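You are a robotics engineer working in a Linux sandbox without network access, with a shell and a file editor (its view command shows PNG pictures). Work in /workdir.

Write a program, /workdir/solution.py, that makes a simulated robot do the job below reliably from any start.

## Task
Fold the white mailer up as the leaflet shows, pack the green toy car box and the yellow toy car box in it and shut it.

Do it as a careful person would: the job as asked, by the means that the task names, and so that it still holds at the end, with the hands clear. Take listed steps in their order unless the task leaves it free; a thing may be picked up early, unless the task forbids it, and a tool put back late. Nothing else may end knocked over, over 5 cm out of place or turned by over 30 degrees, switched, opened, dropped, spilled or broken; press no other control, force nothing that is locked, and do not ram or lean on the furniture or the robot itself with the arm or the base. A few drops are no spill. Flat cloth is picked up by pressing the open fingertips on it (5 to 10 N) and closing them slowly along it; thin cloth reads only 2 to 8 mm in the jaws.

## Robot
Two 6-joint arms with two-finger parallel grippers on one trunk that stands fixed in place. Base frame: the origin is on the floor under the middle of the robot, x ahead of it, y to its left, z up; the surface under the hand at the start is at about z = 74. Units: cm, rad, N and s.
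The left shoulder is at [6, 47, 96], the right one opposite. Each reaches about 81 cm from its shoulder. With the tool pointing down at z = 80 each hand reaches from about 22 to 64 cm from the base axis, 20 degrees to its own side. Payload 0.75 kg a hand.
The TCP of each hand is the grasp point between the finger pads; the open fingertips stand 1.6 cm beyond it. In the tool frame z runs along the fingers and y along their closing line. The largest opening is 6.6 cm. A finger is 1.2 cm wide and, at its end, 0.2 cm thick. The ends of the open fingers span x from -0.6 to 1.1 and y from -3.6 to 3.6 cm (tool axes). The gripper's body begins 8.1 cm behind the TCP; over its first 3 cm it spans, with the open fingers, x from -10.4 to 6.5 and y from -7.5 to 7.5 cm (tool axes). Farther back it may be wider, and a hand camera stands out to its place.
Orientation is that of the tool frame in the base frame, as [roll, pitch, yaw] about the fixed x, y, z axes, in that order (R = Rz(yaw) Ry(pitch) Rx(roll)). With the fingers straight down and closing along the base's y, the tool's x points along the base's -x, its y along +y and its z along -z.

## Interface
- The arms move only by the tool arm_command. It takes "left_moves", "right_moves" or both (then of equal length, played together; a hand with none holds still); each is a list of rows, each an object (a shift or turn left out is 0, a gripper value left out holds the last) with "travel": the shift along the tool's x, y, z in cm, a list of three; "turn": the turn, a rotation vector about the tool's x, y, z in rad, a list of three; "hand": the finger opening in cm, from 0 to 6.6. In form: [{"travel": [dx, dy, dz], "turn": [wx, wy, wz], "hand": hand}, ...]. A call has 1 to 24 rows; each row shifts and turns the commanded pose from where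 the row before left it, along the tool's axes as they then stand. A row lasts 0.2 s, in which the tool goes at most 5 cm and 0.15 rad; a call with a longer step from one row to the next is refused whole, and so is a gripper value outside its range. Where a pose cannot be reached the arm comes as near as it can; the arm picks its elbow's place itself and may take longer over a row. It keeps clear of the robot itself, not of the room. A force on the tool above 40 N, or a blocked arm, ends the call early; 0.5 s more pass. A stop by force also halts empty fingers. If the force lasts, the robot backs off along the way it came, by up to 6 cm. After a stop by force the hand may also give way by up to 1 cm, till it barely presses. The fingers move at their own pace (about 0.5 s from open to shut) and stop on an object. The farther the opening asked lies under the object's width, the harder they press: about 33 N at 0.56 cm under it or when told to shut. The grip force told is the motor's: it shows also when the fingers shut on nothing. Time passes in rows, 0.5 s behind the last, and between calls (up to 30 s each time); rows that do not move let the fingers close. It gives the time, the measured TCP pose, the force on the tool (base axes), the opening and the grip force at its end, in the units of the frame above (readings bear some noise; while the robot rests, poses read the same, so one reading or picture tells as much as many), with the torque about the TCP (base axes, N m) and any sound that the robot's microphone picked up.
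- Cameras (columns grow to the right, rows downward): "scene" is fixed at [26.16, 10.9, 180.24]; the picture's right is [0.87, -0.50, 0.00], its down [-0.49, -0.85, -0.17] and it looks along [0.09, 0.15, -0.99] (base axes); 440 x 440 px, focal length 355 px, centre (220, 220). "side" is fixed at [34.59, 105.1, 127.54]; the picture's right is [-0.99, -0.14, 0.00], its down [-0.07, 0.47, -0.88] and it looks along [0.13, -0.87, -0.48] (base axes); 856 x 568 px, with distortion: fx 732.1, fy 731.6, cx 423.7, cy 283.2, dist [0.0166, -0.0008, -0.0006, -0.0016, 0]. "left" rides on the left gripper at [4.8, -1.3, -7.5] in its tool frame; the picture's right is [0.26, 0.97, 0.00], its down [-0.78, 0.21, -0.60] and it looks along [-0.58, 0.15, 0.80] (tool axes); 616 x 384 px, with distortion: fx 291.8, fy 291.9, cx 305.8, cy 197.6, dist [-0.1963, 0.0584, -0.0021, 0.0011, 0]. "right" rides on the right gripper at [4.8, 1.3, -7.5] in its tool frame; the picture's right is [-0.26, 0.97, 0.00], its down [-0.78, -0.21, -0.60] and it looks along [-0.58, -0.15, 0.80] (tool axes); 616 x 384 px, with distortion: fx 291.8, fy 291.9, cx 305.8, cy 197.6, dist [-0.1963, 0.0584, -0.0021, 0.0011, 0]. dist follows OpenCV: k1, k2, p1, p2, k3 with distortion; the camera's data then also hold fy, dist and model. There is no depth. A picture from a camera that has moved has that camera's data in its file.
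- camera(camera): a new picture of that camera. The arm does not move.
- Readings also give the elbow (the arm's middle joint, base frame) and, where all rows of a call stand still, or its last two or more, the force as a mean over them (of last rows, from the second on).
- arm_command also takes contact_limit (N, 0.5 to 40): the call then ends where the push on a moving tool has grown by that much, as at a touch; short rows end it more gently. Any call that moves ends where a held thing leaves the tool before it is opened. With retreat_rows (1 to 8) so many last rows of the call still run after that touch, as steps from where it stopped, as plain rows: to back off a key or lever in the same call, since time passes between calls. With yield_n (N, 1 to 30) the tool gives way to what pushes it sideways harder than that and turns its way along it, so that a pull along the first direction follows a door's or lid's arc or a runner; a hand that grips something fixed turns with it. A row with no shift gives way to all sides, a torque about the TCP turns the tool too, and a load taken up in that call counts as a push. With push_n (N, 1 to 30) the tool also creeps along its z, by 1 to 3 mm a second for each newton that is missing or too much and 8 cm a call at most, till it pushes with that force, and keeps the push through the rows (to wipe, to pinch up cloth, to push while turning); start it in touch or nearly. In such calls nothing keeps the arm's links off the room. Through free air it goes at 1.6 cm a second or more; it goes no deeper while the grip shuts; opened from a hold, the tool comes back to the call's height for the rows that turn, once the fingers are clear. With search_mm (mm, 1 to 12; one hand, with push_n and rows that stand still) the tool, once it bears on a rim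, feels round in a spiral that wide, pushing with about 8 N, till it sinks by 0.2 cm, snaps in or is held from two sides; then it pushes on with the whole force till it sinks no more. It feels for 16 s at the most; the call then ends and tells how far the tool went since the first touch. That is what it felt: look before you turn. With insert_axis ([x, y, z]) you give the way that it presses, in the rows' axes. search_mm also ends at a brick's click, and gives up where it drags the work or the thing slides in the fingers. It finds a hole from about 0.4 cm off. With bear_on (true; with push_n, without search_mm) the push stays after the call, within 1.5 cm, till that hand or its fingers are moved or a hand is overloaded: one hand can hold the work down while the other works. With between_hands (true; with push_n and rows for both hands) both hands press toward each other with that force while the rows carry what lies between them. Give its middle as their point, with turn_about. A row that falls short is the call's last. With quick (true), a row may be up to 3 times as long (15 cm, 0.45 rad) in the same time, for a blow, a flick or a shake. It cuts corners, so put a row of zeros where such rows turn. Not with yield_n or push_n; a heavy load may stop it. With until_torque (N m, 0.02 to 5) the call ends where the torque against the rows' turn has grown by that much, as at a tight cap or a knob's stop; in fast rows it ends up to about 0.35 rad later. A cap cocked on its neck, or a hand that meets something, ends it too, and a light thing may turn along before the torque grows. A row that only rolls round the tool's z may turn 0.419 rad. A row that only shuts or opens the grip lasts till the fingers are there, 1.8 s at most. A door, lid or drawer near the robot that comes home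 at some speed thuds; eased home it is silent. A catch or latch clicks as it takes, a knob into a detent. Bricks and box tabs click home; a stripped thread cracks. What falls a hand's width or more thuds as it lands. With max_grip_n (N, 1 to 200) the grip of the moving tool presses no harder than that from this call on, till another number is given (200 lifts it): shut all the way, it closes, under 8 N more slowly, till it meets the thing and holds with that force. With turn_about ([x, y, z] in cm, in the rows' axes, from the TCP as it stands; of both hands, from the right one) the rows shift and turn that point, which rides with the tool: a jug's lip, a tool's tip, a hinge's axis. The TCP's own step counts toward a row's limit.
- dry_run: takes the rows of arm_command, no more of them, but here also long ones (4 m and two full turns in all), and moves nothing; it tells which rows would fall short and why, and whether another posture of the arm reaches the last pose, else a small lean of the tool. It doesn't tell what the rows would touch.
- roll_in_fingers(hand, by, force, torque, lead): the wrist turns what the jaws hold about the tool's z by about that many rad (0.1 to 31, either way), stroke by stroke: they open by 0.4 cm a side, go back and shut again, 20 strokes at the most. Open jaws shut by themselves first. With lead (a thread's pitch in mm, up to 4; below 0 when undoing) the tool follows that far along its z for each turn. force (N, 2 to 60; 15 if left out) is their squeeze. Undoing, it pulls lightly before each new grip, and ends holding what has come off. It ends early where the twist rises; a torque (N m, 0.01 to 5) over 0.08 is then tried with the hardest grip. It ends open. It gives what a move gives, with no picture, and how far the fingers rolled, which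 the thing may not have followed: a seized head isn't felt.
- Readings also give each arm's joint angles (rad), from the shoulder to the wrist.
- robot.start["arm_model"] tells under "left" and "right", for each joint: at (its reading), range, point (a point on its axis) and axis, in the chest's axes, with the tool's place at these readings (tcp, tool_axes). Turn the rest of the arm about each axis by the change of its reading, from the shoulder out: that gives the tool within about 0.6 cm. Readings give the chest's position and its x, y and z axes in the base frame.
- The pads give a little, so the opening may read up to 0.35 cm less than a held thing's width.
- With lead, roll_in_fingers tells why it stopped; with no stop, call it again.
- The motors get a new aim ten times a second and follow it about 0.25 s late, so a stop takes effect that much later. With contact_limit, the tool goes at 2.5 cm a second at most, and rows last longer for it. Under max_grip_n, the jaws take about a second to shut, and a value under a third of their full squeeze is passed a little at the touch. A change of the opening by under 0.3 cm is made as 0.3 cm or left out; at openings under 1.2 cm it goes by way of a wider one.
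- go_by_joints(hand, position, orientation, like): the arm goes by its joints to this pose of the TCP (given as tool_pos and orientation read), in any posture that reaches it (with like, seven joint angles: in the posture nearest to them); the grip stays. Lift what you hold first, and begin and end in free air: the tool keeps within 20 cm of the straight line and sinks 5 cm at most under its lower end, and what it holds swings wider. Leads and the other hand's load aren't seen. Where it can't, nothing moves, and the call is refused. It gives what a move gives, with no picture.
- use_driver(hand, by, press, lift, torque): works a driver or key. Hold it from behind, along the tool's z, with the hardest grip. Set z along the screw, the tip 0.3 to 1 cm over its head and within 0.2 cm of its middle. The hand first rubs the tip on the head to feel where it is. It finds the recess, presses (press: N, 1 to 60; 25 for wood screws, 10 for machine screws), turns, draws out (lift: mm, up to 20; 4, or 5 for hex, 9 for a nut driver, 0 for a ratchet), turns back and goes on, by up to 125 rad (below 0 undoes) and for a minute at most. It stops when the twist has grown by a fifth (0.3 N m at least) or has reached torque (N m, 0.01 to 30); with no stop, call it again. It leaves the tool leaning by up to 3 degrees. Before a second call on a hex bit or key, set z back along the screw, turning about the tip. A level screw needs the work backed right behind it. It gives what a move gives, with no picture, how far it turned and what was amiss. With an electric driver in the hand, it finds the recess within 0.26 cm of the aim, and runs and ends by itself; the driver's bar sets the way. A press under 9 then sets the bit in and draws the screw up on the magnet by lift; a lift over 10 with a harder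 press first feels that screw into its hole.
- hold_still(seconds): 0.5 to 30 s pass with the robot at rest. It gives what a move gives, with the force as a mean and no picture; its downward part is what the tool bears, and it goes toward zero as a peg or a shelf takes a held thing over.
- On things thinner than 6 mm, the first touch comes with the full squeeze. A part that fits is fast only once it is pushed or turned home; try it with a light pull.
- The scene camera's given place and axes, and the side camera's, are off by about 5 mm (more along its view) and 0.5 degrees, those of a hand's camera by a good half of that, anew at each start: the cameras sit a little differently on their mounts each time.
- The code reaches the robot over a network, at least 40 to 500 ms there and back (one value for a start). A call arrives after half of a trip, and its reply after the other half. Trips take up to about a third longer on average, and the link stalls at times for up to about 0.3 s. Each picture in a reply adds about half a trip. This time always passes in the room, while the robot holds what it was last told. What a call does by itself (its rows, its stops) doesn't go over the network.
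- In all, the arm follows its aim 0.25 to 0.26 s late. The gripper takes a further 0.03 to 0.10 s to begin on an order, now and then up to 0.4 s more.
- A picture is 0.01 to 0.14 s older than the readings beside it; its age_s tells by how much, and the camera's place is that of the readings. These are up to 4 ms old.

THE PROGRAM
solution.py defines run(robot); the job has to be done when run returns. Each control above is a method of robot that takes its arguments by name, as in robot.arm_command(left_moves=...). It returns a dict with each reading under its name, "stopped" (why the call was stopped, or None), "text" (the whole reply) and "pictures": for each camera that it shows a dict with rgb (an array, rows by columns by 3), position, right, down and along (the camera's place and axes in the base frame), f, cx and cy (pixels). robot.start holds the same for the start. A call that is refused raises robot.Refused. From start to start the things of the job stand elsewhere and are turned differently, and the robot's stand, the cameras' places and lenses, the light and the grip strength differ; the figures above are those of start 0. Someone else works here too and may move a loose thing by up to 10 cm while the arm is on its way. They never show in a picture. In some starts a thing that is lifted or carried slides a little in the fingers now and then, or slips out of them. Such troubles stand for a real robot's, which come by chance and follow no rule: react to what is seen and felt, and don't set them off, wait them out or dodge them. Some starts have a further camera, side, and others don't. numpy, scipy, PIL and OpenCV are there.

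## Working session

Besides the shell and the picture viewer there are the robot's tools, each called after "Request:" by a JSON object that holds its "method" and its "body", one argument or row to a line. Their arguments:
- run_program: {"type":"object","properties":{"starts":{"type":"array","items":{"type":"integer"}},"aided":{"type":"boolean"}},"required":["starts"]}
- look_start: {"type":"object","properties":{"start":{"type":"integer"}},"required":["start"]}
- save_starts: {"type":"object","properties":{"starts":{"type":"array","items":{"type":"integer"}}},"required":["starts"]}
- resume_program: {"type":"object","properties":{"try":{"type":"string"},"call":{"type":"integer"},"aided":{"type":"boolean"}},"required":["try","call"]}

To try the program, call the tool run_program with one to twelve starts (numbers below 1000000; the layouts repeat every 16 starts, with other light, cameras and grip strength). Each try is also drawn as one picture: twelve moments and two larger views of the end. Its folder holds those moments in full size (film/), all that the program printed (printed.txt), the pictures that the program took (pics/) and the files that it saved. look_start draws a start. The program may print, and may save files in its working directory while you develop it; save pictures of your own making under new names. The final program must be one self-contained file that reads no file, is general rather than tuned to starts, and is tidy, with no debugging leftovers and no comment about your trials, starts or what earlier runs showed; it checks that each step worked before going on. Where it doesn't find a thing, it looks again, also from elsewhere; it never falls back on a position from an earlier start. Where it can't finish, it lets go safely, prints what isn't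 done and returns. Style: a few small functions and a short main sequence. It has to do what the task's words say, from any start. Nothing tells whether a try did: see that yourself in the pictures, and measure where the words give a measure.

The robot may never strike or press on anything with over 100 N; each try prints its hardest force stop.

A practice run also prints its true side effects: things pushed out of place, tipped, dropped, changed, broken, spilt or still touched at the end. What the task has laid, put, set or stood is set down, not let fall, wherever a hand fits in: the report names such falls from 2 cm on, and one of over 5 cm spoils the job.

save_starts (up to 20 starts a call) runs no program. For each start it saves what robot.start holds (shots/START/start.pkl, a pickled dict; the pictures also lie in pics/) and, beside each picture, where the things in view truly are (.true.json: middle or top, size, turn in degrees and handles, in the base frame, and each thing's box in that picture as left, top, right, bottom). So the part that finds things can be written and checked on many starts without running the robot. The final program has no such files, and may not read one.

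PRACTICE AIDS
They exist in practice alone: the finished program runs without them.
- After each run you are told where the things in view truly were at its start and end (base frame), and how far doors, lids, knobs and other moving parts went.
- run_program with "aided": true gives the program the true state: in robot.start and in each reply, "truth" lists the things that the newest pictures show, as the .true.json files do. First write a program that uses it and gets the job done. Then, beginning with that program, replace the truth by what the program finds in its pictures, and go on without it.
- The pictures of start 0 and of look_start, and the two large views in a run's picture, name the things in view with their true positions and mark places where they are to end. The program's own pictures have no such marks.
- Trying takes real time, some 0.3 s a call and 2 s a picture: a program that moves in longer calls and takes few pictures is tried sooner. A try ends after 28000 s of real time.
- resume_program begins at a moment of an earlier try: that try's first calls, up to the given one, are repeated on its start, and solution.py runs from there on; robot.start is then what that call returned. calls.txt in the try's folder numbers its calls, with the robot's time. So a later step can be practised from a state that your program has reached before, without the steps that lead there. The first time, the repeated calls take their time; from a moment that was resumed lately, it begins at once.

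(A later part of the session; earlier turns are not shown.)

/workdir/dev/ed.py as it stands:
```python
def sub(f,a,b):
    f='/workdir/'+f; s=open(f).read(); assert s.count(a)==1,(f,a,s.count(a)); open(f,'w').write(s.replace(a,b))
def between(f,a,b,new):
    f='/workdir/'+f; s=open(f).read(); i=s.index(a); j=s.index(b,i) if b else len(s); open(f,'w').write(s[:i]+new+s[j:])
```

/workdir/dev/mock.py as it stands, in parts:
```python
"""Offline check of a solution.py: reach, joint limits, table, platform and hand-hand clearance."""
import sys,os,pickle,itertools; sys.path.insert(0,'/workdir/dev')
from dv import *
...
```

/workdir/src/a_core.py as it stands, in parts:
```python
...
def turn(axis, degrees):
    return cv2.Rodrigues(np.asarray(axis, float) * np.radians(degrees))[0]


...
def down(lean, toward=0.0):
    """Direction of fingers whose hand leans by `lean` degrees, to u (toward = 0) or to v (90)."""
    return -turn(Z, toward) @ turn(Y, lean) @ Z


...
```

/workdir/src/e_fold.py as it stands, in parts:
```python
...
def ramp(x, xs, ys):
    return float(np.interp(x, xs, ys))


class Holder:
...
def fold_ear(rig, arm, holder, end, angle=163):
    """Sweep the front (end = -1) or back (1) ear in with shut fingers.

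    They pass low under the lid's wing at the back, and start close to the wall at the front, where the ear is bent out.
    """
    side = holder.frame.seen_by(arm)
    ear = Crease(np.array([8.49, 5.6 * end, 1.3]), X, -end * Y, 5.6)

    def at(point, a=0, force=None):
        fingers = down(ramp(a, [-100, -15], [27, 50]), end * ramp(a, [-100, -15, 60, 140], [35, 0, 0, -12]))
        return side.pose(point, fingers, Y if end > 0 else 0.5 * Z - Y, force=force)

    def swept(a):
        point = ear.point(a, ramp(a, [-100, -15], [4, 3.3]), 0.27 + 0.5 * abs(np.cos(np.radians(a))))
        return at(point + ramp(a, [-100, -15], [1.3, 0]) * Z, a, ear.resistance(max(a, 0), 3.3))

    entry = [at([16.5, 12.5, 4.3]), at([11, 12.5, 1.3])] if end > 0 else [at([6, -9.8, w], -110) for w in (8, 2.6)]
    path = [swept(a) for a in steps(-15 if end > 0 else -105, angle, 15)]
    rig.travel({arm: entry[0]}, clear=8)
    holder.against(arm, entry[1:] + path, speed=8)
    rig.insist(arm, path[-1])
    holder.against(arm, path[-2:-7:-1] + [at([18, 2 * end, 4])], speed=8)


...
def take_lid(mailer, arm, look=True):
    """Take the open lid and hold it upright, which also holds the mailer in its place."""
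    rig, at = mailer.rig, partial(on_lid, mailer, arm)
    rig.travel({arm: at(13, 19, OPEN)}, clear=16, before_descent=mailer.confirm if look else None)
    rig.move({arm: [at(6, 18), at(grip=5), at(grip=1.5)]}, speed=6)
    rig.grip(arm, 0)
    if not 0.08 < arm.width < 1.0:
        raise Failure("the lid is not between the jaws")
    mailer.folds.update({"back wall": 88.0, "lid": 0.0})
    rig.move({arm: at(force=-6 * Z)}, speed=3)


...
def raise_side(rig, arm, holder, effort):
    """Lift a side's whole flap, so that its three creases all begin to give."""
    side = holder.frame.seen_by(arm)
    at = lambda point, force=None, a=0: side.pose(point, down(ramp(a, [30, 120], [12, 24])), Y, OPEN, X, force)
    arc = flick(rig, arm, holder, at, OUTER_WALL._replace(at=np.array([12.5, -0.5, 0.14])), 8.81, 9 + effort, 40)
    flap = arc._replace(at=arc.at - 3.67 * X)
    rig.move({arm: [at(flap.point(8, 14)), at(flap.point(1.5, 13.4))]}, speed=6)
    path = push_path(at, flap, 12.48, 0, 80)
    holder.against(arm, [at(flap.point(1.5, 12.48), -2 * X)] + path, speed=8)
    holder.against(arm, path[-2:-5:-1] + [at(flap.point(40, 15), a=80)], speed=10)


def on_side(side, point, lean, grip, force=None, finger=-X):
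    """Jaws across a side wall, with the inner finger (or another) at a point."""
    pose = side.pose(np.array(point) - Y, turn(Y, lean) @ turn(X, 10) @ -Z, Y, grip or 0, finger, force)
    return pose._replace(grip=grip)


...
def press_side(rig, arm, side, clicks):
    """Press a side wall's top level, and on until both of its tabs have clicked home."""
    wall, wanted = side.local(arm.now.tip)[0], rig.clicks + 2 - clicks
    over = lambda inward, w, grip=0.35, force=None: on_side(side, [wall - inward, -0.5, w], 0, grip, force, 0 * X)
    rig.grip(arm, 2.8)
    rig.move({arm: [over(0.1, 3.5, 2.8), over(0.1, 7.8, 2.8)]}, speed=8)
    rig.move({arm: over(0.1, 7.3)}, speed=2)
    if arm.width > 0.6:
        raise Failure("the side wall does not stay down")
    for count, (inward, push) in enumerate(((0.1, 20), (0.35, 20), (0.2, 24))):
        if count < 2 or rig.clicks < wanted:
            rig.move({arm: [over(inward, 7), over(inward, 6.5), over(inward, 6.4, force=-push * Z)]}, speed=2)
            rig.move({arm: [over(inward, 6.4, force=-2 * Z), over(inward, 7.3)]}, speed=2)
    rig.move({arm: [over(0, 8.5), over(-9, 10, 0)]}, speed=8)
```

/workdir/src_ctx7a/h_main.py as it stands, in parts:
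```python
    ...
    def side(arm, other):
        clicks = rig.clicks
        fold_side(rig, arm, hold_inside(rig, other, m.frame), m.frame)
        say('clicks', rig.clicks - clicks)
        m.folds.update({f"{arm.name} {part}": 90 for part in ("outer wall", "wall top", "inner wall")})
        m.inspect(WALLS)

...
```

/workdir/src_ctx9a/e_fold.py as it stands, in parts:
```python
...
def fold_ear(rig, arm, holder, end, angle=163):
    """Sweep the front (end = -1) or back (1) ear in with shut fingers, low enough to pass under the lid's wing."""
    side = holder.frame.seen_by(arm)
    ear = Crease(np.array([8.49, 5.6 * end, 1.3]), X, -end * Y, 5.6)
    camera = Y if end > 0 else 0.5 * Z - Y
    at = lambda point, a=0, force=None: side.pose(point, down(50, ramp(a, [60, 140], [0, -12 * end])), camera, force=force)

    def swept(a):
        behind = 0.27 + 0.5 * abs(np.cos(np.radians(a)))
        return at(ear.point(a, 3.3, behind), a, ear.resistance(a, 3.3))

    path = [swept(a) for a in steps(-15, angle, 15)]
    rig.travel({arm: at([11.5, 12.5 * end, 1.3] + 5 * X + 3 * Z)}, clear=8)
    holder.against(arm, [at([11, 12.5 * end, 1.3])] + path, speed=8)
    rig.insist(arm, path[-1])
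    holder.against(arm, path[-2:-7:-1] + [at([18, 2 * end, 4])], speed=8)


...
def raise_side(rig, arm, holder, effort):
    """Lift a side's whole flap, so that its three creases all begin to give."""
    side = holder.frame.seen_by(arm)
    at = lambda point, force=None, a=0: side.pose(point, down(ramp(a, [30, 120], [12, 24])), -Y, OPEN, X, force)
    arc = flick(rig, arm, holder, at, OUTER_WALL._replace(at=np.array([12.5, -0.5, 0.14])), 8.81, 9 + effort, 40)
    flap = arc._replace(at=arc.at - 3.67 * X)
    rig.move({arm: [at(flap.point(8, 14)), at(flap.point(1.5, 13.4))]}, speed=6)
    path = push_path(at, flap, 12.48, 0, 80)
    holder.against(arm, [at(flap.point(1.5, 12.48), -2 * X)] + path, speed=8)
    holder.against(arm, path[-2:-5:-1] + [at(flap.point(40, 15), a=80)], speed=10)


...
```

```bash
cd /workdir; python3 - <<'E'
import sys; sys.path.insert(0,'/workdir/dev')
from ed import *
f='src/e_fold.py'
sub(f,'down(ramp(a, [30, 120], [12, 24])), Y, OPEN, X, force)','down(ramp(a, [30, 120], [12, 24])), -Y, OPEN, X, force)')
between(f,'    pose = side.pose(np.array(point) - Y','    return pose._replace','''    v, forward = ramp(lean, [5, 16], [-0.75, -2.4]), ramp(lean, [5, 16, 30], [17, 13, 10])
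    pose = side.pose(np.array(point) + v * Y, turn(Y, lean) @ turn(X, forward) @ -Z, -Y, grip or 0, finger, force)
''')
sub(f,'end * ramp(a, [-100, -15, 60, 140], [35, 0, 0, -12])','ramp(a, [60, 140], [0, -12 * end])')
sub(f,'at([6, -9.8, w], -110)','at([5.8, -10, w], -110)')
sub(f,'{"back wall": 88.0, "lid": 0.0}','{"back wall": 87.0, "lid": 0.0}')
sub(f,'[wall - inward, -0.5, w]','[wall - inward, -0.9, w]')
E
CARDS=1 python3 dev/mock.py '[14]' 2>&1 | grep -vE 'cam-[lr]be|cam-row|l.rail-lwg.{5,8}0.9 l.cam-l\S*0.7 of|fold_front_wall' | cut -c1-170 | grep -v 'd405-.*0.[5-9].*of 1$'
```

```text
[14] 152 fold_ear:176>against:40 ** MOCK card r.rail-rwg[5-5]0.9 of 19
[14] 181 fold_ear:176>against:40 ** MOCK card l.rail-lwg[3-4]0.7 of 19
[14] 198 stand_front_wall:185 ** MOCK {'l sing': -1.4}
[14] 202 stand_front_wall:186>against:40 ** MOCK {'l plat': -0.1}
[14] 208 inspect:59 ** MOCK {'l sing': -0.6}
[14] 209 inspect:59 ** MOCK {'l sing': -1.4}
[14] 242 close_side:265 ** MOCK card r.d405-rwg[6-12]0.3 r.d405-l[9-12]0.4 r.d405-t[10-12]0.7 of 13
[14] 249 close_side:276 ** MOCK card r.d405-l[0-2]0.3 r.d405-t[0-2]0.6 r.d405-rwg[0-2]0.3 of 3
[14] 250 close_side:276 ** MOCK card r.d405-l[0-1]0.3 r.d405-t[0-1]0.7 r.d405-rwg[0-1]0.3 of 2
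[14] 251 close_side:276 ** MOCK card r.d405-l[0-1]0.4 r.d405-t[0-0]0.9 r.d405-rwg[0-1]0.3 of 2
[14] 252 close_side:276 ** MOCK card r.d405-l[0-4]0.3 r.d405-rwg[0-4]0.3 r.d405-t[1-4]0.8 of 5
[14] 253 close_side:269 ** MOCK card r.d405-l[0-1]0.3 r.d405-t[0-1]0.5 r.d405-rwg[0-1]0.3 of 2
[14] 255 close_side:276 ** MOCK card r.d405-l[0-2]0.3 r.d405-t[0-2]0.6 r.d405-rwg[0-2]0.3 of 3
[14] 256 close_side:276 ** MOCK card r.d405-l[0-1]0.3 r.d405-t[0-1]0.7 r.d405-rwg[0-1]0.3 of 2
[14] 257 close_side:276 ** MOCK card r.d405-l[0-1]0.4 r.d405-t[0-0]0.9 r.d405-rwg[0-1]0.3 of 2
[14] 258 close_side:276 ** MOCK card r.d405-l[0-4]0.3 r.d405-rwg[0-4]0.3 r.d405-t[1-4]0.8 of 5
[14] 259 close_side:269 ** MOCK card r.d405-l[0-1]0.3 r.d405-t[0-1]0.5 r.d405-rwg[0-1]0.3 of 2
[14] 261 close_side:276 ** MOCK card r.d405-l[0-2]0.3 r.d405-t[0-2]0.6 r.d405-rwg[0-2]0.3 of 3
[14] 262 close_side:276 ** MOCK card r.d405-l[0-1]0.3 r.d405-t[0-1]0.7 r.d405-rwg[0-1]0.3 of 2
[14] 263 close_side:276 ** MOCK card r.d405-l[0-1]0.4 r.d405-t[0-0]0.9 r.d405-rwg[0-1]0.3 of 2
[14] 264 close_side:276 ** MOCK card r.d405-l[0-4]0.3 r.d405-rwg[0-4]0.3 r.d405-t[1-4]0.8 of 5
[14] 266 press_side:289 ** MOCK card r.d405-l[0-0]0.7 r.d405-t[0-0]0.8 r.d405-rwg[0-0]0.6 of 5
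[14] 312 close_side:265 ** MOCK card l.d405-lwg[6-12]0.3 l.d405-l[9-12]0.4 l.d405-t[10-12]0.7 of 13
[14] 319 close_side:276 ** MOCK card l.d405-l[0-2]0.3 l.d405-t[0-2]0.6 l.d405-lwg[0-2]0.3 of 3
[14] 320 close_side:276 ** MOCK card l.d405-l[0-1]0.3 l.d405-t[0-1]0.7 l.d405-lwg[0-1]0.3 of 2
[14] 321 close_side:276 ** MOCK card l.d405-l[0-1]0.4 l.d405-t[0-0]0.9 l.d405-lwg[0-1]0.3 of 2
[14] 322 close_side:276 ** MOCK card l.d405-l[0-4]0.3 l.d405-lwg[0-4]0.3 l.d405-t[1-4]0.8 of 5
[14] 323 close_side:269 ** MOCK card l.d405-l[0-1]0.3 l.d405-t[0-1]0.5 l.d405-lwg[0-1]0.3 of 2
[14] 325 close_side:276 ** MOCK card l.d405-l[0-2]0.3 l.d405-t[0-2]0.6 l.d405-lwg[0-2]0.3 of 3
[14] 326 close_side:276 ** MOCK card l.d405-l[0-1]0.3 l.d405-t[0-1]0.7 l.d405-lwg[0-1]0.3 of 2
[14] 327 close_side:276 ** MOCK card l.d405-l[0-1]0.4 l.d405-t[0-0]0.9 l.d405-lwg[0-1]0.3 of 2
[14] 328 close_side:276 ** MOCK card l.d405-l[0-4]0.3 l.d405-lwg[0-4]0.3 l.d405-t[1-4]0.8 of 5
[14] 329 close_side:269 ** MOCK card l.d405-l[0-1]0.3 l.d405-t[0-1]0.5 l.d405-lwg[0-1]0.3 of 2
[14] 331 close_side:276 ** MOCK card l.d405-l[0-2]0.3 l.d405-t[0-2]0.6 l.d405-lwg[0-2]0.3 of 3
[14] 332 close_side:276 ** MOCK card l.d405-l[0-1]0.3 l.d405-t[0-1]0.7 l.d405-lwg[0-1]0.3 of 2
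[14] 333 close_side:276 ** MOCK card l.d405-l[0-1]0.4 l.d405-t[0-0]0.9 l.d405-lwg[0-1]0.3 of 2
[14] 334 close_side:276 ** MOCK card l.d405-l[0-4]0.3 l.d405-lwg[0-4]0.3 l.d405-t[1-4]0.8 of 5
[14] 336 press_side:289 ** MOCK card l.d405-l[0-0]0.7 l.d405-t[0-0]0.8 l.d405-lwg[0-0]0.6 of 5
[14] 443 __init__:32 ** MOCK card l.cam-l[9-9]0.9 of 10
[14] 444 __init__:33 ** MOCK card l.rail-l[0-0]0.8 l.rail-lwg[0-0]0.8 l.cam-l[0-0]0.5 of 1
[14] 453 crease_tuck:53>against:40 ** MOCK card l.rail-l[0-21]0.8 l.rail-lwg[0-21]0.8 l.cam-l[0-21]0.5 of 22
[14] 454 crease_tuck:54>against:40 ** MOCK card l.rail-l[0-9]0.8 l.rail-lwg[0-9]0.8 l.cam-l[0-9]0.5 of 10
[14] 463 shut_lid:82>against:40 ** MOCK card l.rail-lwg[0-15]0.9 l.cam-l[0-15]0.9 r.rail-t[7-15]0.3 of 16
[14] 464 shut_lid:83>against:40 ** MOCK card l.rail-lwg[0-3]0.9 l.cam-l[0-3]0.9 r.rail-t[0-2]0.5 of 4
[14] 465 shut_lid:85>against:40 ** MOCK card l.rail-lwg[0-8]0.9 l.cam-l[0-8]0.9 r.rail-t[2-8]0.0 r.rail-l[7-8]0.2 r.d405-t[7-8]0.0 r.body-t[7-8]0.0 of 9
[14] 466 shut_lid:86 ** MOCK card r.rail-l[0-1]0.2 r.rail-t[0-1]0.2 r.d405-t[0-1]0.0 r.body-t[0-1]0.0 of 2
[14] 467 shut_lid:87 ** MOCK card r.rail-l[0-5]0.2 r.rail-t[0-6]0.0 r.d405-t[0-5]0.0 r.body-t[0-5]0.0 of 7
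[14] 469 shut_lid:89 ** MOCK card r.rail-t[0-1]0.0 of 6
mock done 474 calls 4080 rows
```

```bash
cd /workdir && ls && wc -l src/*.py && cat solution.py && ls runs | tail -20
```

```text
dev
pics
runs
shots
solution.py
src
src_ctx5a
src_ctx6a
src_ctx7a
src_ctx8a
src_ctx9a
start0
view
  396 src/a_core.py
   44 src/b_model.py
  262 src/c_sight.py
  176 src/d_mailer.py
  297 src/e_fold.py
  155 src/f_pack.py
   89 src/g_lid.py
  237 src/h_main.py
 1656 total
import sys; sys.path.insert(0,'/workdir/dev')
from dv import *
def run(robot): drive(robot)
044_start0
044_start14
044_start3
044_start7
045_start7
046_start14
047_start14
048_start14
049_start14
050_start14
051_start14
052_start14
053_start14
054_start14
055_start1
055_start2
055_start4
055_start5
055_start6
055_start8
```

```bash
cd /workdir && cat src/a_core.py src/b_model.py
```

```text
"""Fold the white mailer, pack the two toy car boxes in it and shut it."""
import re
from collections import namedtuple
from contextlib import suppress
from functools import partial

import cv2
import numpy as np
from scipy.ndimage import gaussian_filter, map_coordinates
from scipy.optimize import least_squares
from scipy.spatial.distance import cdist
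from scipy.spatial.transform import Rotation

TABLE = 74.0
X, Y, Z = np.eye(3)


class Failure(Exception):
    """A step that could not be done."""


# ---------------------------------------------------------------- geometry

def unit(v):
    return np.asarray(v, float) / np.linalg.norm(v)


def turn(axis, degrees):
    return cv2.Rodrigues(np.asarray(axis, float) * np.radians(degrees))[0]


def rotvec(R):
    return Rotation.from_matrix(R).as_rotvec()


def spin(vector):
    return cv2.Rodrigues(np.asarray(vector, float))[0]


def aim(fingers, camera):
    """Tool axes with the fingers along one direction and the hand's camera toward another."""
    z = unit(fingers)
    y = unit(np.cross(z, camera))
    return np.column_stack([np.cross(y, z), y, z])


def camera_axes(picture):
    return Rotation.from_matrix(np.column_stack([picture[key] for key in ("right", "down", "along")])).as_matrix()


class Frame:
    """Axes on the table: u to the mailer's right, v to its back, w up; `side` -1 mirrors u."""

    def __init__(self, x, y, yaw, side=1):
        self.place, self.side = np.array([x, y, yaw], float), side
        self.origin = np.array([x, y, TABLE])
        self.axes = turn(Z, yaw) @ np.diag([side, 1.0, 1.0])

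    def __call__(self, point):
        return self.origin + np.asarray(point, float) @ self.axes.T

    def local(self, point):
        return (point - self.origin) @ self.axes

    def seen_by(self, arm):
        """The same axes with u pointing to that arm's side."""
        return Frame(*self.place, arm.side)

    def pose(self, point, fingers, camera, grip=0.0, finger=None, force=None):
        """Fingertips at a point; with `finger`, the one that lies that way is put there."""
        R = aim(self.axes @ fingers, self.axes @ camera)
        tip = self(point)
        if finger is not None:
            tip = tip - R[:, 1] * np.sign(R[:, 1] @ self.axes @ finger) * grip / 2
        return Pose(tip, R, grip, None if force is None else self.axes @ force)


def down(lean, toward=0.0):
    """Direction of fingers whose hand leans by `lean` degrees, to u (toward = 0) or to v (90)."""
    return -turn(Z, toward) @ turn(Y, lean) @ Z


# ---------------------------------------------------------------- arms

SHOULDER = np.array([6.0, -47.0, 96.0])
JOINT_AXES = [Z, Y, Y, Z, Y, Z]
LINKS = np.array([[0, 0, 0], [5.955, 0, 30], [0, 0, 30], [0, 0, 0], [0, 0, 0], [0, 0, 19.97]])
JOINT_LOW = np.array([-3.054, -1.815, 0.035, -3.054, -1.833, -3.054])
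JOINT_HIGH = np.array([3.054, 1.222, 3.107, 3.054, 2.199, 3.054])
POSTURE = np.array([0.8, 0.5, 1.2, 0, 1.5, 0])          # the wrist's usual branch
FLIPPED = POSTURE * [1, 1, 1, 1, -1, 1]
STIFFNESS = np.array([85, 300, 250, 30, 66, 20.0])      # N m / rad
SAG = np.radians([0, 2.35, 1.4, 3, 5, 0])               # per unit of gravity load
FRICTION = np.radians([0.22, 0, 0.3, 0.13, 0.15, 0.25])
LOAD_FRICTION = np.radians([0, 1.3, 1.0, 0, 0, 0])
TIP = 1.6                                               # fingertips beyond the TCP
OPEN = 6.6
FINGER = np.array([[x * k, y, z] for k in (1, -1) for x, y, z in [   # corners, from the tip of its pad
    (0.6, 0, 0), (0.6, 0.25, 0), (2.9, 0.4, -6.3), (2.9, 2.7, -6.3), (2, 0.6, -9.3), (2, 2.7, -9.3)]])
PALM = np.array([[x, y * k, z] for k in (1, -1) for x, y, z in [     # corners, from the fingertips
    (1.8, 7.5, -9.3), (-1.8, 7.5, -9.3), (1.8, 7.5, -12), (-1.8, 7.5, -12), (6.5, 2.5, -8.8), (6.5, 2.5, -11.2),
    (-10.4, 2.3, -11), (-10.4, 2.3, -15.5), (-6, 2.3, -11)]])
CUBE = np.array([[x, y, z] for x in (1, -1) for y in (1, -1) for z in (1, -1)])
PLATFORM = 16.9, 83.0                                   # face and top of the robot's own base

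# Fingertips, tool axes, opening and the push wanted there; with a posture, the way there goes by the joints.
Pose = namedtuple("Pose", "tip R grip force posture", defaults=(None, None, None))


def chain(q):
    """TCP pose of the right arm, with the place and axis of each joint."""
    p, R, places, axes = SHOULDER, np.eye(3), [], []
    for angle, axis, link in zip(q, JOINT_AXES, LINKS):
        places.append(p)
        axes.append(R @ axis)
        R = R @ spin(axis * angle)
        p = p + R @ link
    return p, R, np.array(places), np.array(axes)


def solve_chain(p, R, near):
    """Joint angles of the right arm for a TCP pose, in the posture nearest to `near`."""
    wrist = p - R @ LINKS[5] - SHOULDER
    upper, fore, kink = np.linalg.norm(LINKS[1]), LINKS[2, 2], np.arctan2(LINKS[1, 0], LINKS[1, 2])
    bend = np.arccos(np.clip((wrist @ wrist - upper ** 2 - fore ** 2) / (2 * upper * fore), -1, 1))
    waist = np.arctan2(wrist[1], wrist[0])
    lift = np.arctan2(np.hypot(*wrist[:2]), wrist[2]) - np.arctan2(fore * np.sin(bend), upper + fore * np.cos(bend))
    W = (spin(Z * waist) @ spin(Y * (lift + bend))).T @ R
    roll, pitch, twist = np.arctan2(W[1, 2], W[0, 2]), np.arccos(np.clip(W[2, 2], -1, 1)), np.arctan2(W[2, 1], -W[2, 0])
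    options = [np.array([waist, lift - kink, bend + kink, roll + k * np.pi, pitch * (1 - 2 * k), twist + k * np.pi])
               for k in (0, 1)]
    options = [near + (q - near + np.pi) % (2 * np.pi) - np.pi for q in options]
    return min(options, key=lambda q: np.abs(q - near) @ [0, 0, 0, 1, 3, 0.3])


class Arm:
    """One arm: where its fingertips truly are, and what to command to bring them somewhere.

    The left arm is the mirror image of the right one. `offset` holds the errors of the joint
    readings; sag, friction and the wanted push are fed forward through the joints' stiffness.
    """

    def __init__(self, name, reply):
        self.name = name
        self.side = 1 if name == "right" else -1
        self.mirror = np.diag([1.0, self.side, 1.0])
        self.home = np.array([36, 5 - 22 * self.side, TABLE + 14])
        self.offset = np.zeros(6)
        self.mount = np.zeros(6)
        self.bias = np.zeros(6)
        self.slip = np.zeros(6)
        self.push = np.zeros(3)
        self.read(reply)
        self.resync()
        (p, R), picture = self.read_pose, reply["pictures"][name]
        self.lens_axes, self.lens_place = R.T @ camera_axes(picture), R.T @ (picture["position"] - p)

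    def forward(self, q):
        p, R = chain(q)[:2]
        return self.mirror @ p, self.mirror @ R @ self.mirror

    def inverse(self, p, R, near):
        return solve_chain(self.mirror @ p, self.mirror @ R @ self.mirror, near)

    def read(self, reply):
        get = lambda key: np.array(reply[f"{self.name}_{key}"], float)
        self.read_pose = get("tool_pos"), Rotation.from_euler("xyz", get("orientation")).as_matrix()
        self.q = np.delete(get("joint angles"), 2)
        exact = self.inverse(*self.read_pose, self.q)
        if np.abs(exact - self.q).max() < 0.01:
            self.q = exact
        self.force, self.moment = get("contact_force"), get("moment")
        self.width, self.squeeze = float(get("width")), float(get("gripper_force"))

    def true_pose(self, q):
        p, R = self.forward(q + self.offset)
        return Pose(p + TIP * R[:, 2], R)

    @property
    def now(self):
        return self.true_pose(self.q)

    @property
    def goal(self):
        return self.true_pose(self.aimed)

    def lens(self, q):
        """Axes and place of the hand's camera."""
        p, R = self.forward(q + self.offset)
        return R @ spin(self.mount[:3]) @ self.lens_axes, p + R @ (self.lens_place + self.mount[3:])

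    def hulls(self):
        """Corners of the arm's parts: both fingers, then the rest."""
        (tip, R), joints = self.now[:2], chain(self.q + self.offset)[2] @ self.mirror
        fingers = [tip + (FINGER + self.width / 2 * Y) * [1, k, 1] @ R.T for k in (1, -1)]
        line = [*joints[1:4], tip - 12 * R[:, 2]]
        return fingers + [tip + PALM @ R.T] + [np.r_[a + 3.3 * CUBE, b + 3.3 * CUBE] for a, b in zip(line, line[1:])]

    @property
    def posture(self):
        """The branch that the wrist is in now."""
        return self.aimed * [1, 1, 1, 0.9, 1, 0]

    def joints_for(self, pose, near):
        return self.inverse(pose.tip - TIP * pose.R[:, 2], pose.R, near + self.offset) - self.offset

    def lead(self, q, slip, push):
        """How far the command has to run ahead of the joints."""
        p, R, places, axes = chain(q)
        lever = lambda point: np.cross(axes, point - places)
        joint = np.arange(6)
        load = -(0.5 * (joint < 2) * lever(places[2])[:, 2] + (joint < 3) * lever(places[3])[:, 2]
                 + np.cross(axes, R @ [-1, 0, 9])[:, 2]) / 100
        torque = lever(p + TIP * R[:, 2]) @ (self.mirror @ push) / 100
        return -SAG * load + slip * (FRICTION + LOAD_FRICTION * np.abs(load)) + torque / STIFFNESS

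    def resync(self):
        """Estimate the commanded pose from the readings, as needed after a stopped call."""
        p, R, places, axes = chain(self.q)
        torque = np.cross(axes, p - places) @ (self.mirror @ self.force) / 100
        torque += axes @ (self.side * self.mirror @ self.moment)
        self.aimed, self.slip, self.bias, self.push = self.q, np.zeros(6), np.zeros(6), np.zeros(3)
        self.command = self.q + self.lead(self.q, self.slip, self.push) - torque / STIFFNESS

    def learn(self):
        """In free air, take up what is left between aim and reading."""
        rest = self.command - self.q - self.lead(self.q, self.slip, self.push)
        if np.abs(rest).max() > 0.03:
            self.resync()
        else:
            self.bias, self.aimed = rest, self.q

    def rows_needed(self, last, goal, speed):
        (q, _, push), start = last, self.true_pose(last[0])
        rows = [np.linalg.norm(goal.tip - start.tip) / (0.2 * speed), np.linalg.norm(rotvec(start.R.T @ goal.R)) / 0.1,
                np.linalg.norm(push - (0 if goal.force is None else goal.force)) / max(5, speed - 10)]
        if goal.posture is not None:
            rows.append(np.abs(self.joints_for(goal, goal.posture) - q) @ [14, 14, 12, 7.5, 7.5, 7.5])
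        return max(1, int(np.ceil(max(rows) - 1e-6)))

    def leg(self, last, goal, count):
        """Joint angles, opening and push for `count` rows from the last ones to a pose."""
        (q0, _, push0), start = last, self.true_pose(last[0])
        push1 = np.zeros(3) if goal.force is None else np.asarray(goal.force, float)
        q, swing, track = q0, rotvec(start.R.T @ goal.R), []
        for t in np.arange(1, count + 1) / count:
            if goal.posture is None:
                q = self.joints_for(Pose(start.tip + t * (goal.tip - start.tip), start.R @ spin(t * swing)), q)
            else:
                q = q0 + t * (self.joints_for(goal, goal.posture) - q0)
            if 2.98 < abs(q[5]) < 3.2:
                q[5] = np.sign(q[5]) * 2.98
            if not within_reach(q):
                raise Failure(f"the {self.name} arm cannot reach {goal.tip.round()}")
            track.append((q, goal.grip, push0 + t * (push1 - push0)))
        return track

    def row(self, q, grip, push):
        """The next row of arm_command, which brings the joints to q."""
        self.slip = np.clip(self.slip + (q - self.aimed) / 0.0015, -1, 1)
        p0, R0 = self.forward(self.command)
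        self.aimed, self.push = q, push
        p1, R1 = self.forward(q + self.bias + self.lead(q, self.slip, push))
        shift, swing = p1 - p0, rotvec(R0.T @ R1)
        share = 1 / max(1, np.linalg.norm(shift) / 4.9, np.linalg.norm(swing) / 0.147)
        self.command = self.inverse(p0 + share * shift, R0 @ spin(share * swing), q)
        row = {"travel": (share * R0.T @ shift).tolist(), "turn": (share * swing).tolist()}
        return row if grip is None else dict(row, hand=float(grip))


def within_reach(q, margin=0.05):
    return bool((q > JOINT_LOW + margin).all() and (q < JOINT_HIGH - margin).all() and q[2] > 0.4)


def clear_of_platform(pose):
    corners = pose.tip + np.r_[PALM, FINGER + 3.3 * Y, -FINGER * [1, 1, -1] - 3.3 * Y] @ pose.R.T
    return bool(((corners[:, 0] > PLATFORM[0] + 2) | (corners[:, 2] > PLATFORM[1] + 3.5)).all())


class Rig:
    """Both arms of the robot, moved by way points of their true fingertips."""

    def __init__(self, robot):
        self.robot = robot
        self.left, self.right = Arm("left", robot.start), Arm("right", robot.start)
        self.arms = self.left, self.right
        scene = robot.start["pictures"]["scene"]
        self.scene_pose = camera_axes(scene), np.array(scene["position"], float)
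        self.reply, self.clicks = robot.start, 0

    def move(self, ways, speed=15.0, go_on=lambda: True):
        """Move each arm of `ways` through its poses, the arms keeping step.

        Card that slides off a finger reads as a lost grip and stops the call, so a way is resumed a few times.
        """
        ways, patience = {arm: [way] if isinstance(way, Pose) else list(way) for arm, way in ways.items()}, 4
        while True:
            tracks, legs = self.plan(ways, speed)
            row = self.play(tracks)
            if row is None:
                return
            short = "out of reach" in self.reply["text"]
            if short and all(np.linalg.norm(arm.now.tip - way[-1].tip) < 0.8 for arm, way in ways.items()):
                return
            patience -= 1 if "left the tool" in self.reply["text"] else 2
            if patience < 0 or not go_on():
                raise Failure(f"a move was cut short ({self.reply['stopped'] or 'out of reach'})")
            ways = {arm: way[min(legs[row] + short, len(way) - 1):] for arm, way in ways.items()}

    def plan(self, ways, speed):
        """Joint angles, opening and push of each arm for each row, and the way point that each row heads for."""
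        tracks, legs = {arm: [(arm.aimed, None, arm.push)] for arm in ways}, []
        for k in range(max(map(len, ways.values()))):
            goals = {arm: way[min(k, len(way) - 1)] for arm, way in ways.items()}
            count = max(arm.rows_needed(tracks[arm][-1], goal, speed) for arm, goal in goals.items())
            legs += [k] * count
            for arm, goal in goals.items():
                tracks[arm] += arm.leg(tracks[arm][-1], goal, count)
        return {arm: track[1:] for arm, track in tracks.items()}, legs

    def play(self, tracks):
        """Send the tracks; gives the row at which they were stopped, or None."""
        for start in range(0, len(next(iter(tracks.values()))), 24):
            moves = {f"{arm.name}_moves": [arm.row(*step) for step in track[start:start + 24]]
                     for arm, track in tracks.items()}
            if not self.send(tracks, **moves):
                row = re.search(r"in row (\d+)|: row (\d+)", self.reply["text"])
                return start + (max(int(row[1] or row[2]) - 1, 0) if row else 0)
        return None

    def send(self, arms, **arguments):
        """One call of arm_command; False if it ended early."""
        try:
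            reply = self.robot.arm_command(**arguments)
        except self.robot.Refused as refusal:
            for arm in arms:
                arm.resync()
            raise Failure(f"a move was refused ({refusal})") from refusal
        for arm in self.arms:
            arm.read(reply)
        self.reply, self.clicks = reply, self.clicks + str(reply.get("heard")).count("click")
        whole = not reply["stopped"] and "out of reach" not in reply["text"]
        for arm in () if whole else self.arms:
            arm.resync()
        return whole

    def swing(self, poses, posture=POSTURE):
        """Go by the joints to poses in free air."""
        self.move({arm: pose._replace(posture=posture) for arm, pose in poses.items()})

    def travel(self, poses, clear=12.0, exact=True, posture=POSTURE, before_descent=None):
        """Rise to `clear` above the table, go over to the poses and come down; wide turns are made at the side."""
        high = lambda pose: Pose(np.r_[pose.tip[:2], max(pose.tip[2], TABLE + clear)], pose.R, pose.grip)
        low = {arm: high(arm.goal) for arm in poses if arm.goal.tip[2] < TABLE + clear - 0.3}
        if low:
            self.move(low)
        turning = [arm for arm, pose in poses.items() if np.abs(arm.joints_for(pose, posture) - arm.aimed).max() > 0.8]
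        if turning:
            self.move({arm: Pose(arm.home, arm.goal.R, posture=arm.posture) for arm in turning})
            self.swing({arm: Pose(arm.home, poses[arm].R, poses[arm].grip) for arm in turning}, posture)
        self.swing({arm: high(pose) for arm, pose in poses.items()}, posture)
        for arm in poses:
            arm.learn()
        if before_descent:
            before_descent()
        if exact:
            self.move(poses)
            self.settle(poses, 0.25)

    def settle(self, poses, tolerance=0.12):
        """Move to poses in free air and correct until the fingertips are there."""
        for _ in range(3):
            poses = {arm: pose for arm, pose in poses.items() if np.linalg.norm(arm.now.tip - pose.tip) > tolerance}
            if not poses:
                break
            for arm in poses:
                arm.learn()
            self.move(poses)

    def insist(self, arm, pose):
        """Against a load, aim beyond a pose by what the fingertips fell short."""
        extra = np.zeros(3)
        for _ in range(2):
            extra = np.clip(extra + pose.tip - arm.now.tip, -1.5, 1.5)
            if self.play(self.plan({arm: [pose._replace(tip=pose.tip + extra)]}, 3)[0]) is not None:
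                break

    def grip(self, arm, width, squeeze=200):
        self.send([arm], **{f"{arm.name}_moves": [{"hand": float(width)}]}, max_grip_n=squeeze)

    def look(self, arm=None):
        """A new view from a hand's camera, or from the scene camera."""
        name = arm.name if arm else "scene"
        picture = self.robot.camera(camera=name)["pictures"][name]
        hulls = [hull for other in self.arms for hull in other.hulls()[:2 if other is arm else None]]
        return View(picture, *(arm.lens(arm.q) if arm else self.scene_pose), hulls)


# ---------------------------------------------------------------- the mailer

CARD = 0.28
Panel = namedtuple("Panel", "parent hinge out outline")


def cut_pattern():
    """Each panel of the flat blank: what it hangs on, where, which way it lies, and its outline."""
    both = lambda half: half + [(-u, v) for u, v in half[::-1]]
    along = lambda half: half + [(u, -v) for u, v in half[::-1]]
    ear = [(8.49, 5.6), (12.92, 5.6), (13.4, 6.05), (13.4, 9.62), (10.9, 11.04), (8.49, 11.2)]
    panels = {
        "base": Panel(None, 0, X, both([(8.83, -5.4), (8.83, 5.4)])),
        "front wall": Panel("base", 5.4, -Y, both([(0.55, -10.5), (1.08, -11.41), (8.49, -11.41), (8.49, -5.4)])),
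        "back wall": Panel("base", 5.4, Y, both([(8.49, 5.4), (8.49, 11.5)])),
        "lid": Panel("back wall", 11.5, Y, both([(7.7, 11.5), (7.7, 21.9)])),
        "tuck": Panel("lid", 21.9, Y, both([(7.24, 21.9), (7.24, 25.4), (6.94, 26.32), (6.24, 27.09), (5.25, 27.43)])),
    }
    for hand, side in (("right", 1), ("left", -1)):
        for name, parent, hinge, outline in [
            ("front ear", "front wall", 8.49, [(u, -v) for u, v in ear]),
            ("back ear", "back wall", 8.49, ear),
            ("wing", "lid", 7.7, [(7.7, 11.7), (9.0, 11.95), (10.3, 12.8), (11.6, 14.2), (12.86, 16.15), (12.86, 19.42), (7.7, 21.22)]),
            ("outer wall", "base", 8.83, along([(8.83, 5.49), (14.95, 5.49)])),
            ("wall top", f"{hand} outer wall", 14.95, along([(14.95, 5.09), (15.61, 5.06)])),
            ("inner wall", f"{hand} wall top", 15.61, along([(15.61, 5.06), (21.31, 4.78), (21.31, 3.7), (21.6, 3.6), (21.6, 1.9), (21.31, 1.8)])),
        ]:
            panels[f"{hand} {name}"] = Panel(parent, hinge, side * X, [(side * u, v) for u, v in outline])
    return panels


PANELS = cut_pattern()


def place_panels(folds):
    """Rotation and shift of each panel in the mailer's axes, for fold angles in degrees."""
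    placed = {"base": (np.eye(3), np.zeros(3))}
    for name, panel in list(PANELS.items())[1:]:
        R, shift = placed[panel.parent]
        pivot, fold = panel.hinge * panel.out + CARD / 2 * Z, turn(np.cross(panel.out, Z), folds.get(name, 0.0))
        placed[name] = R @ fold, shift + R @ (pivot - fold @ pivot)
    return placed
```

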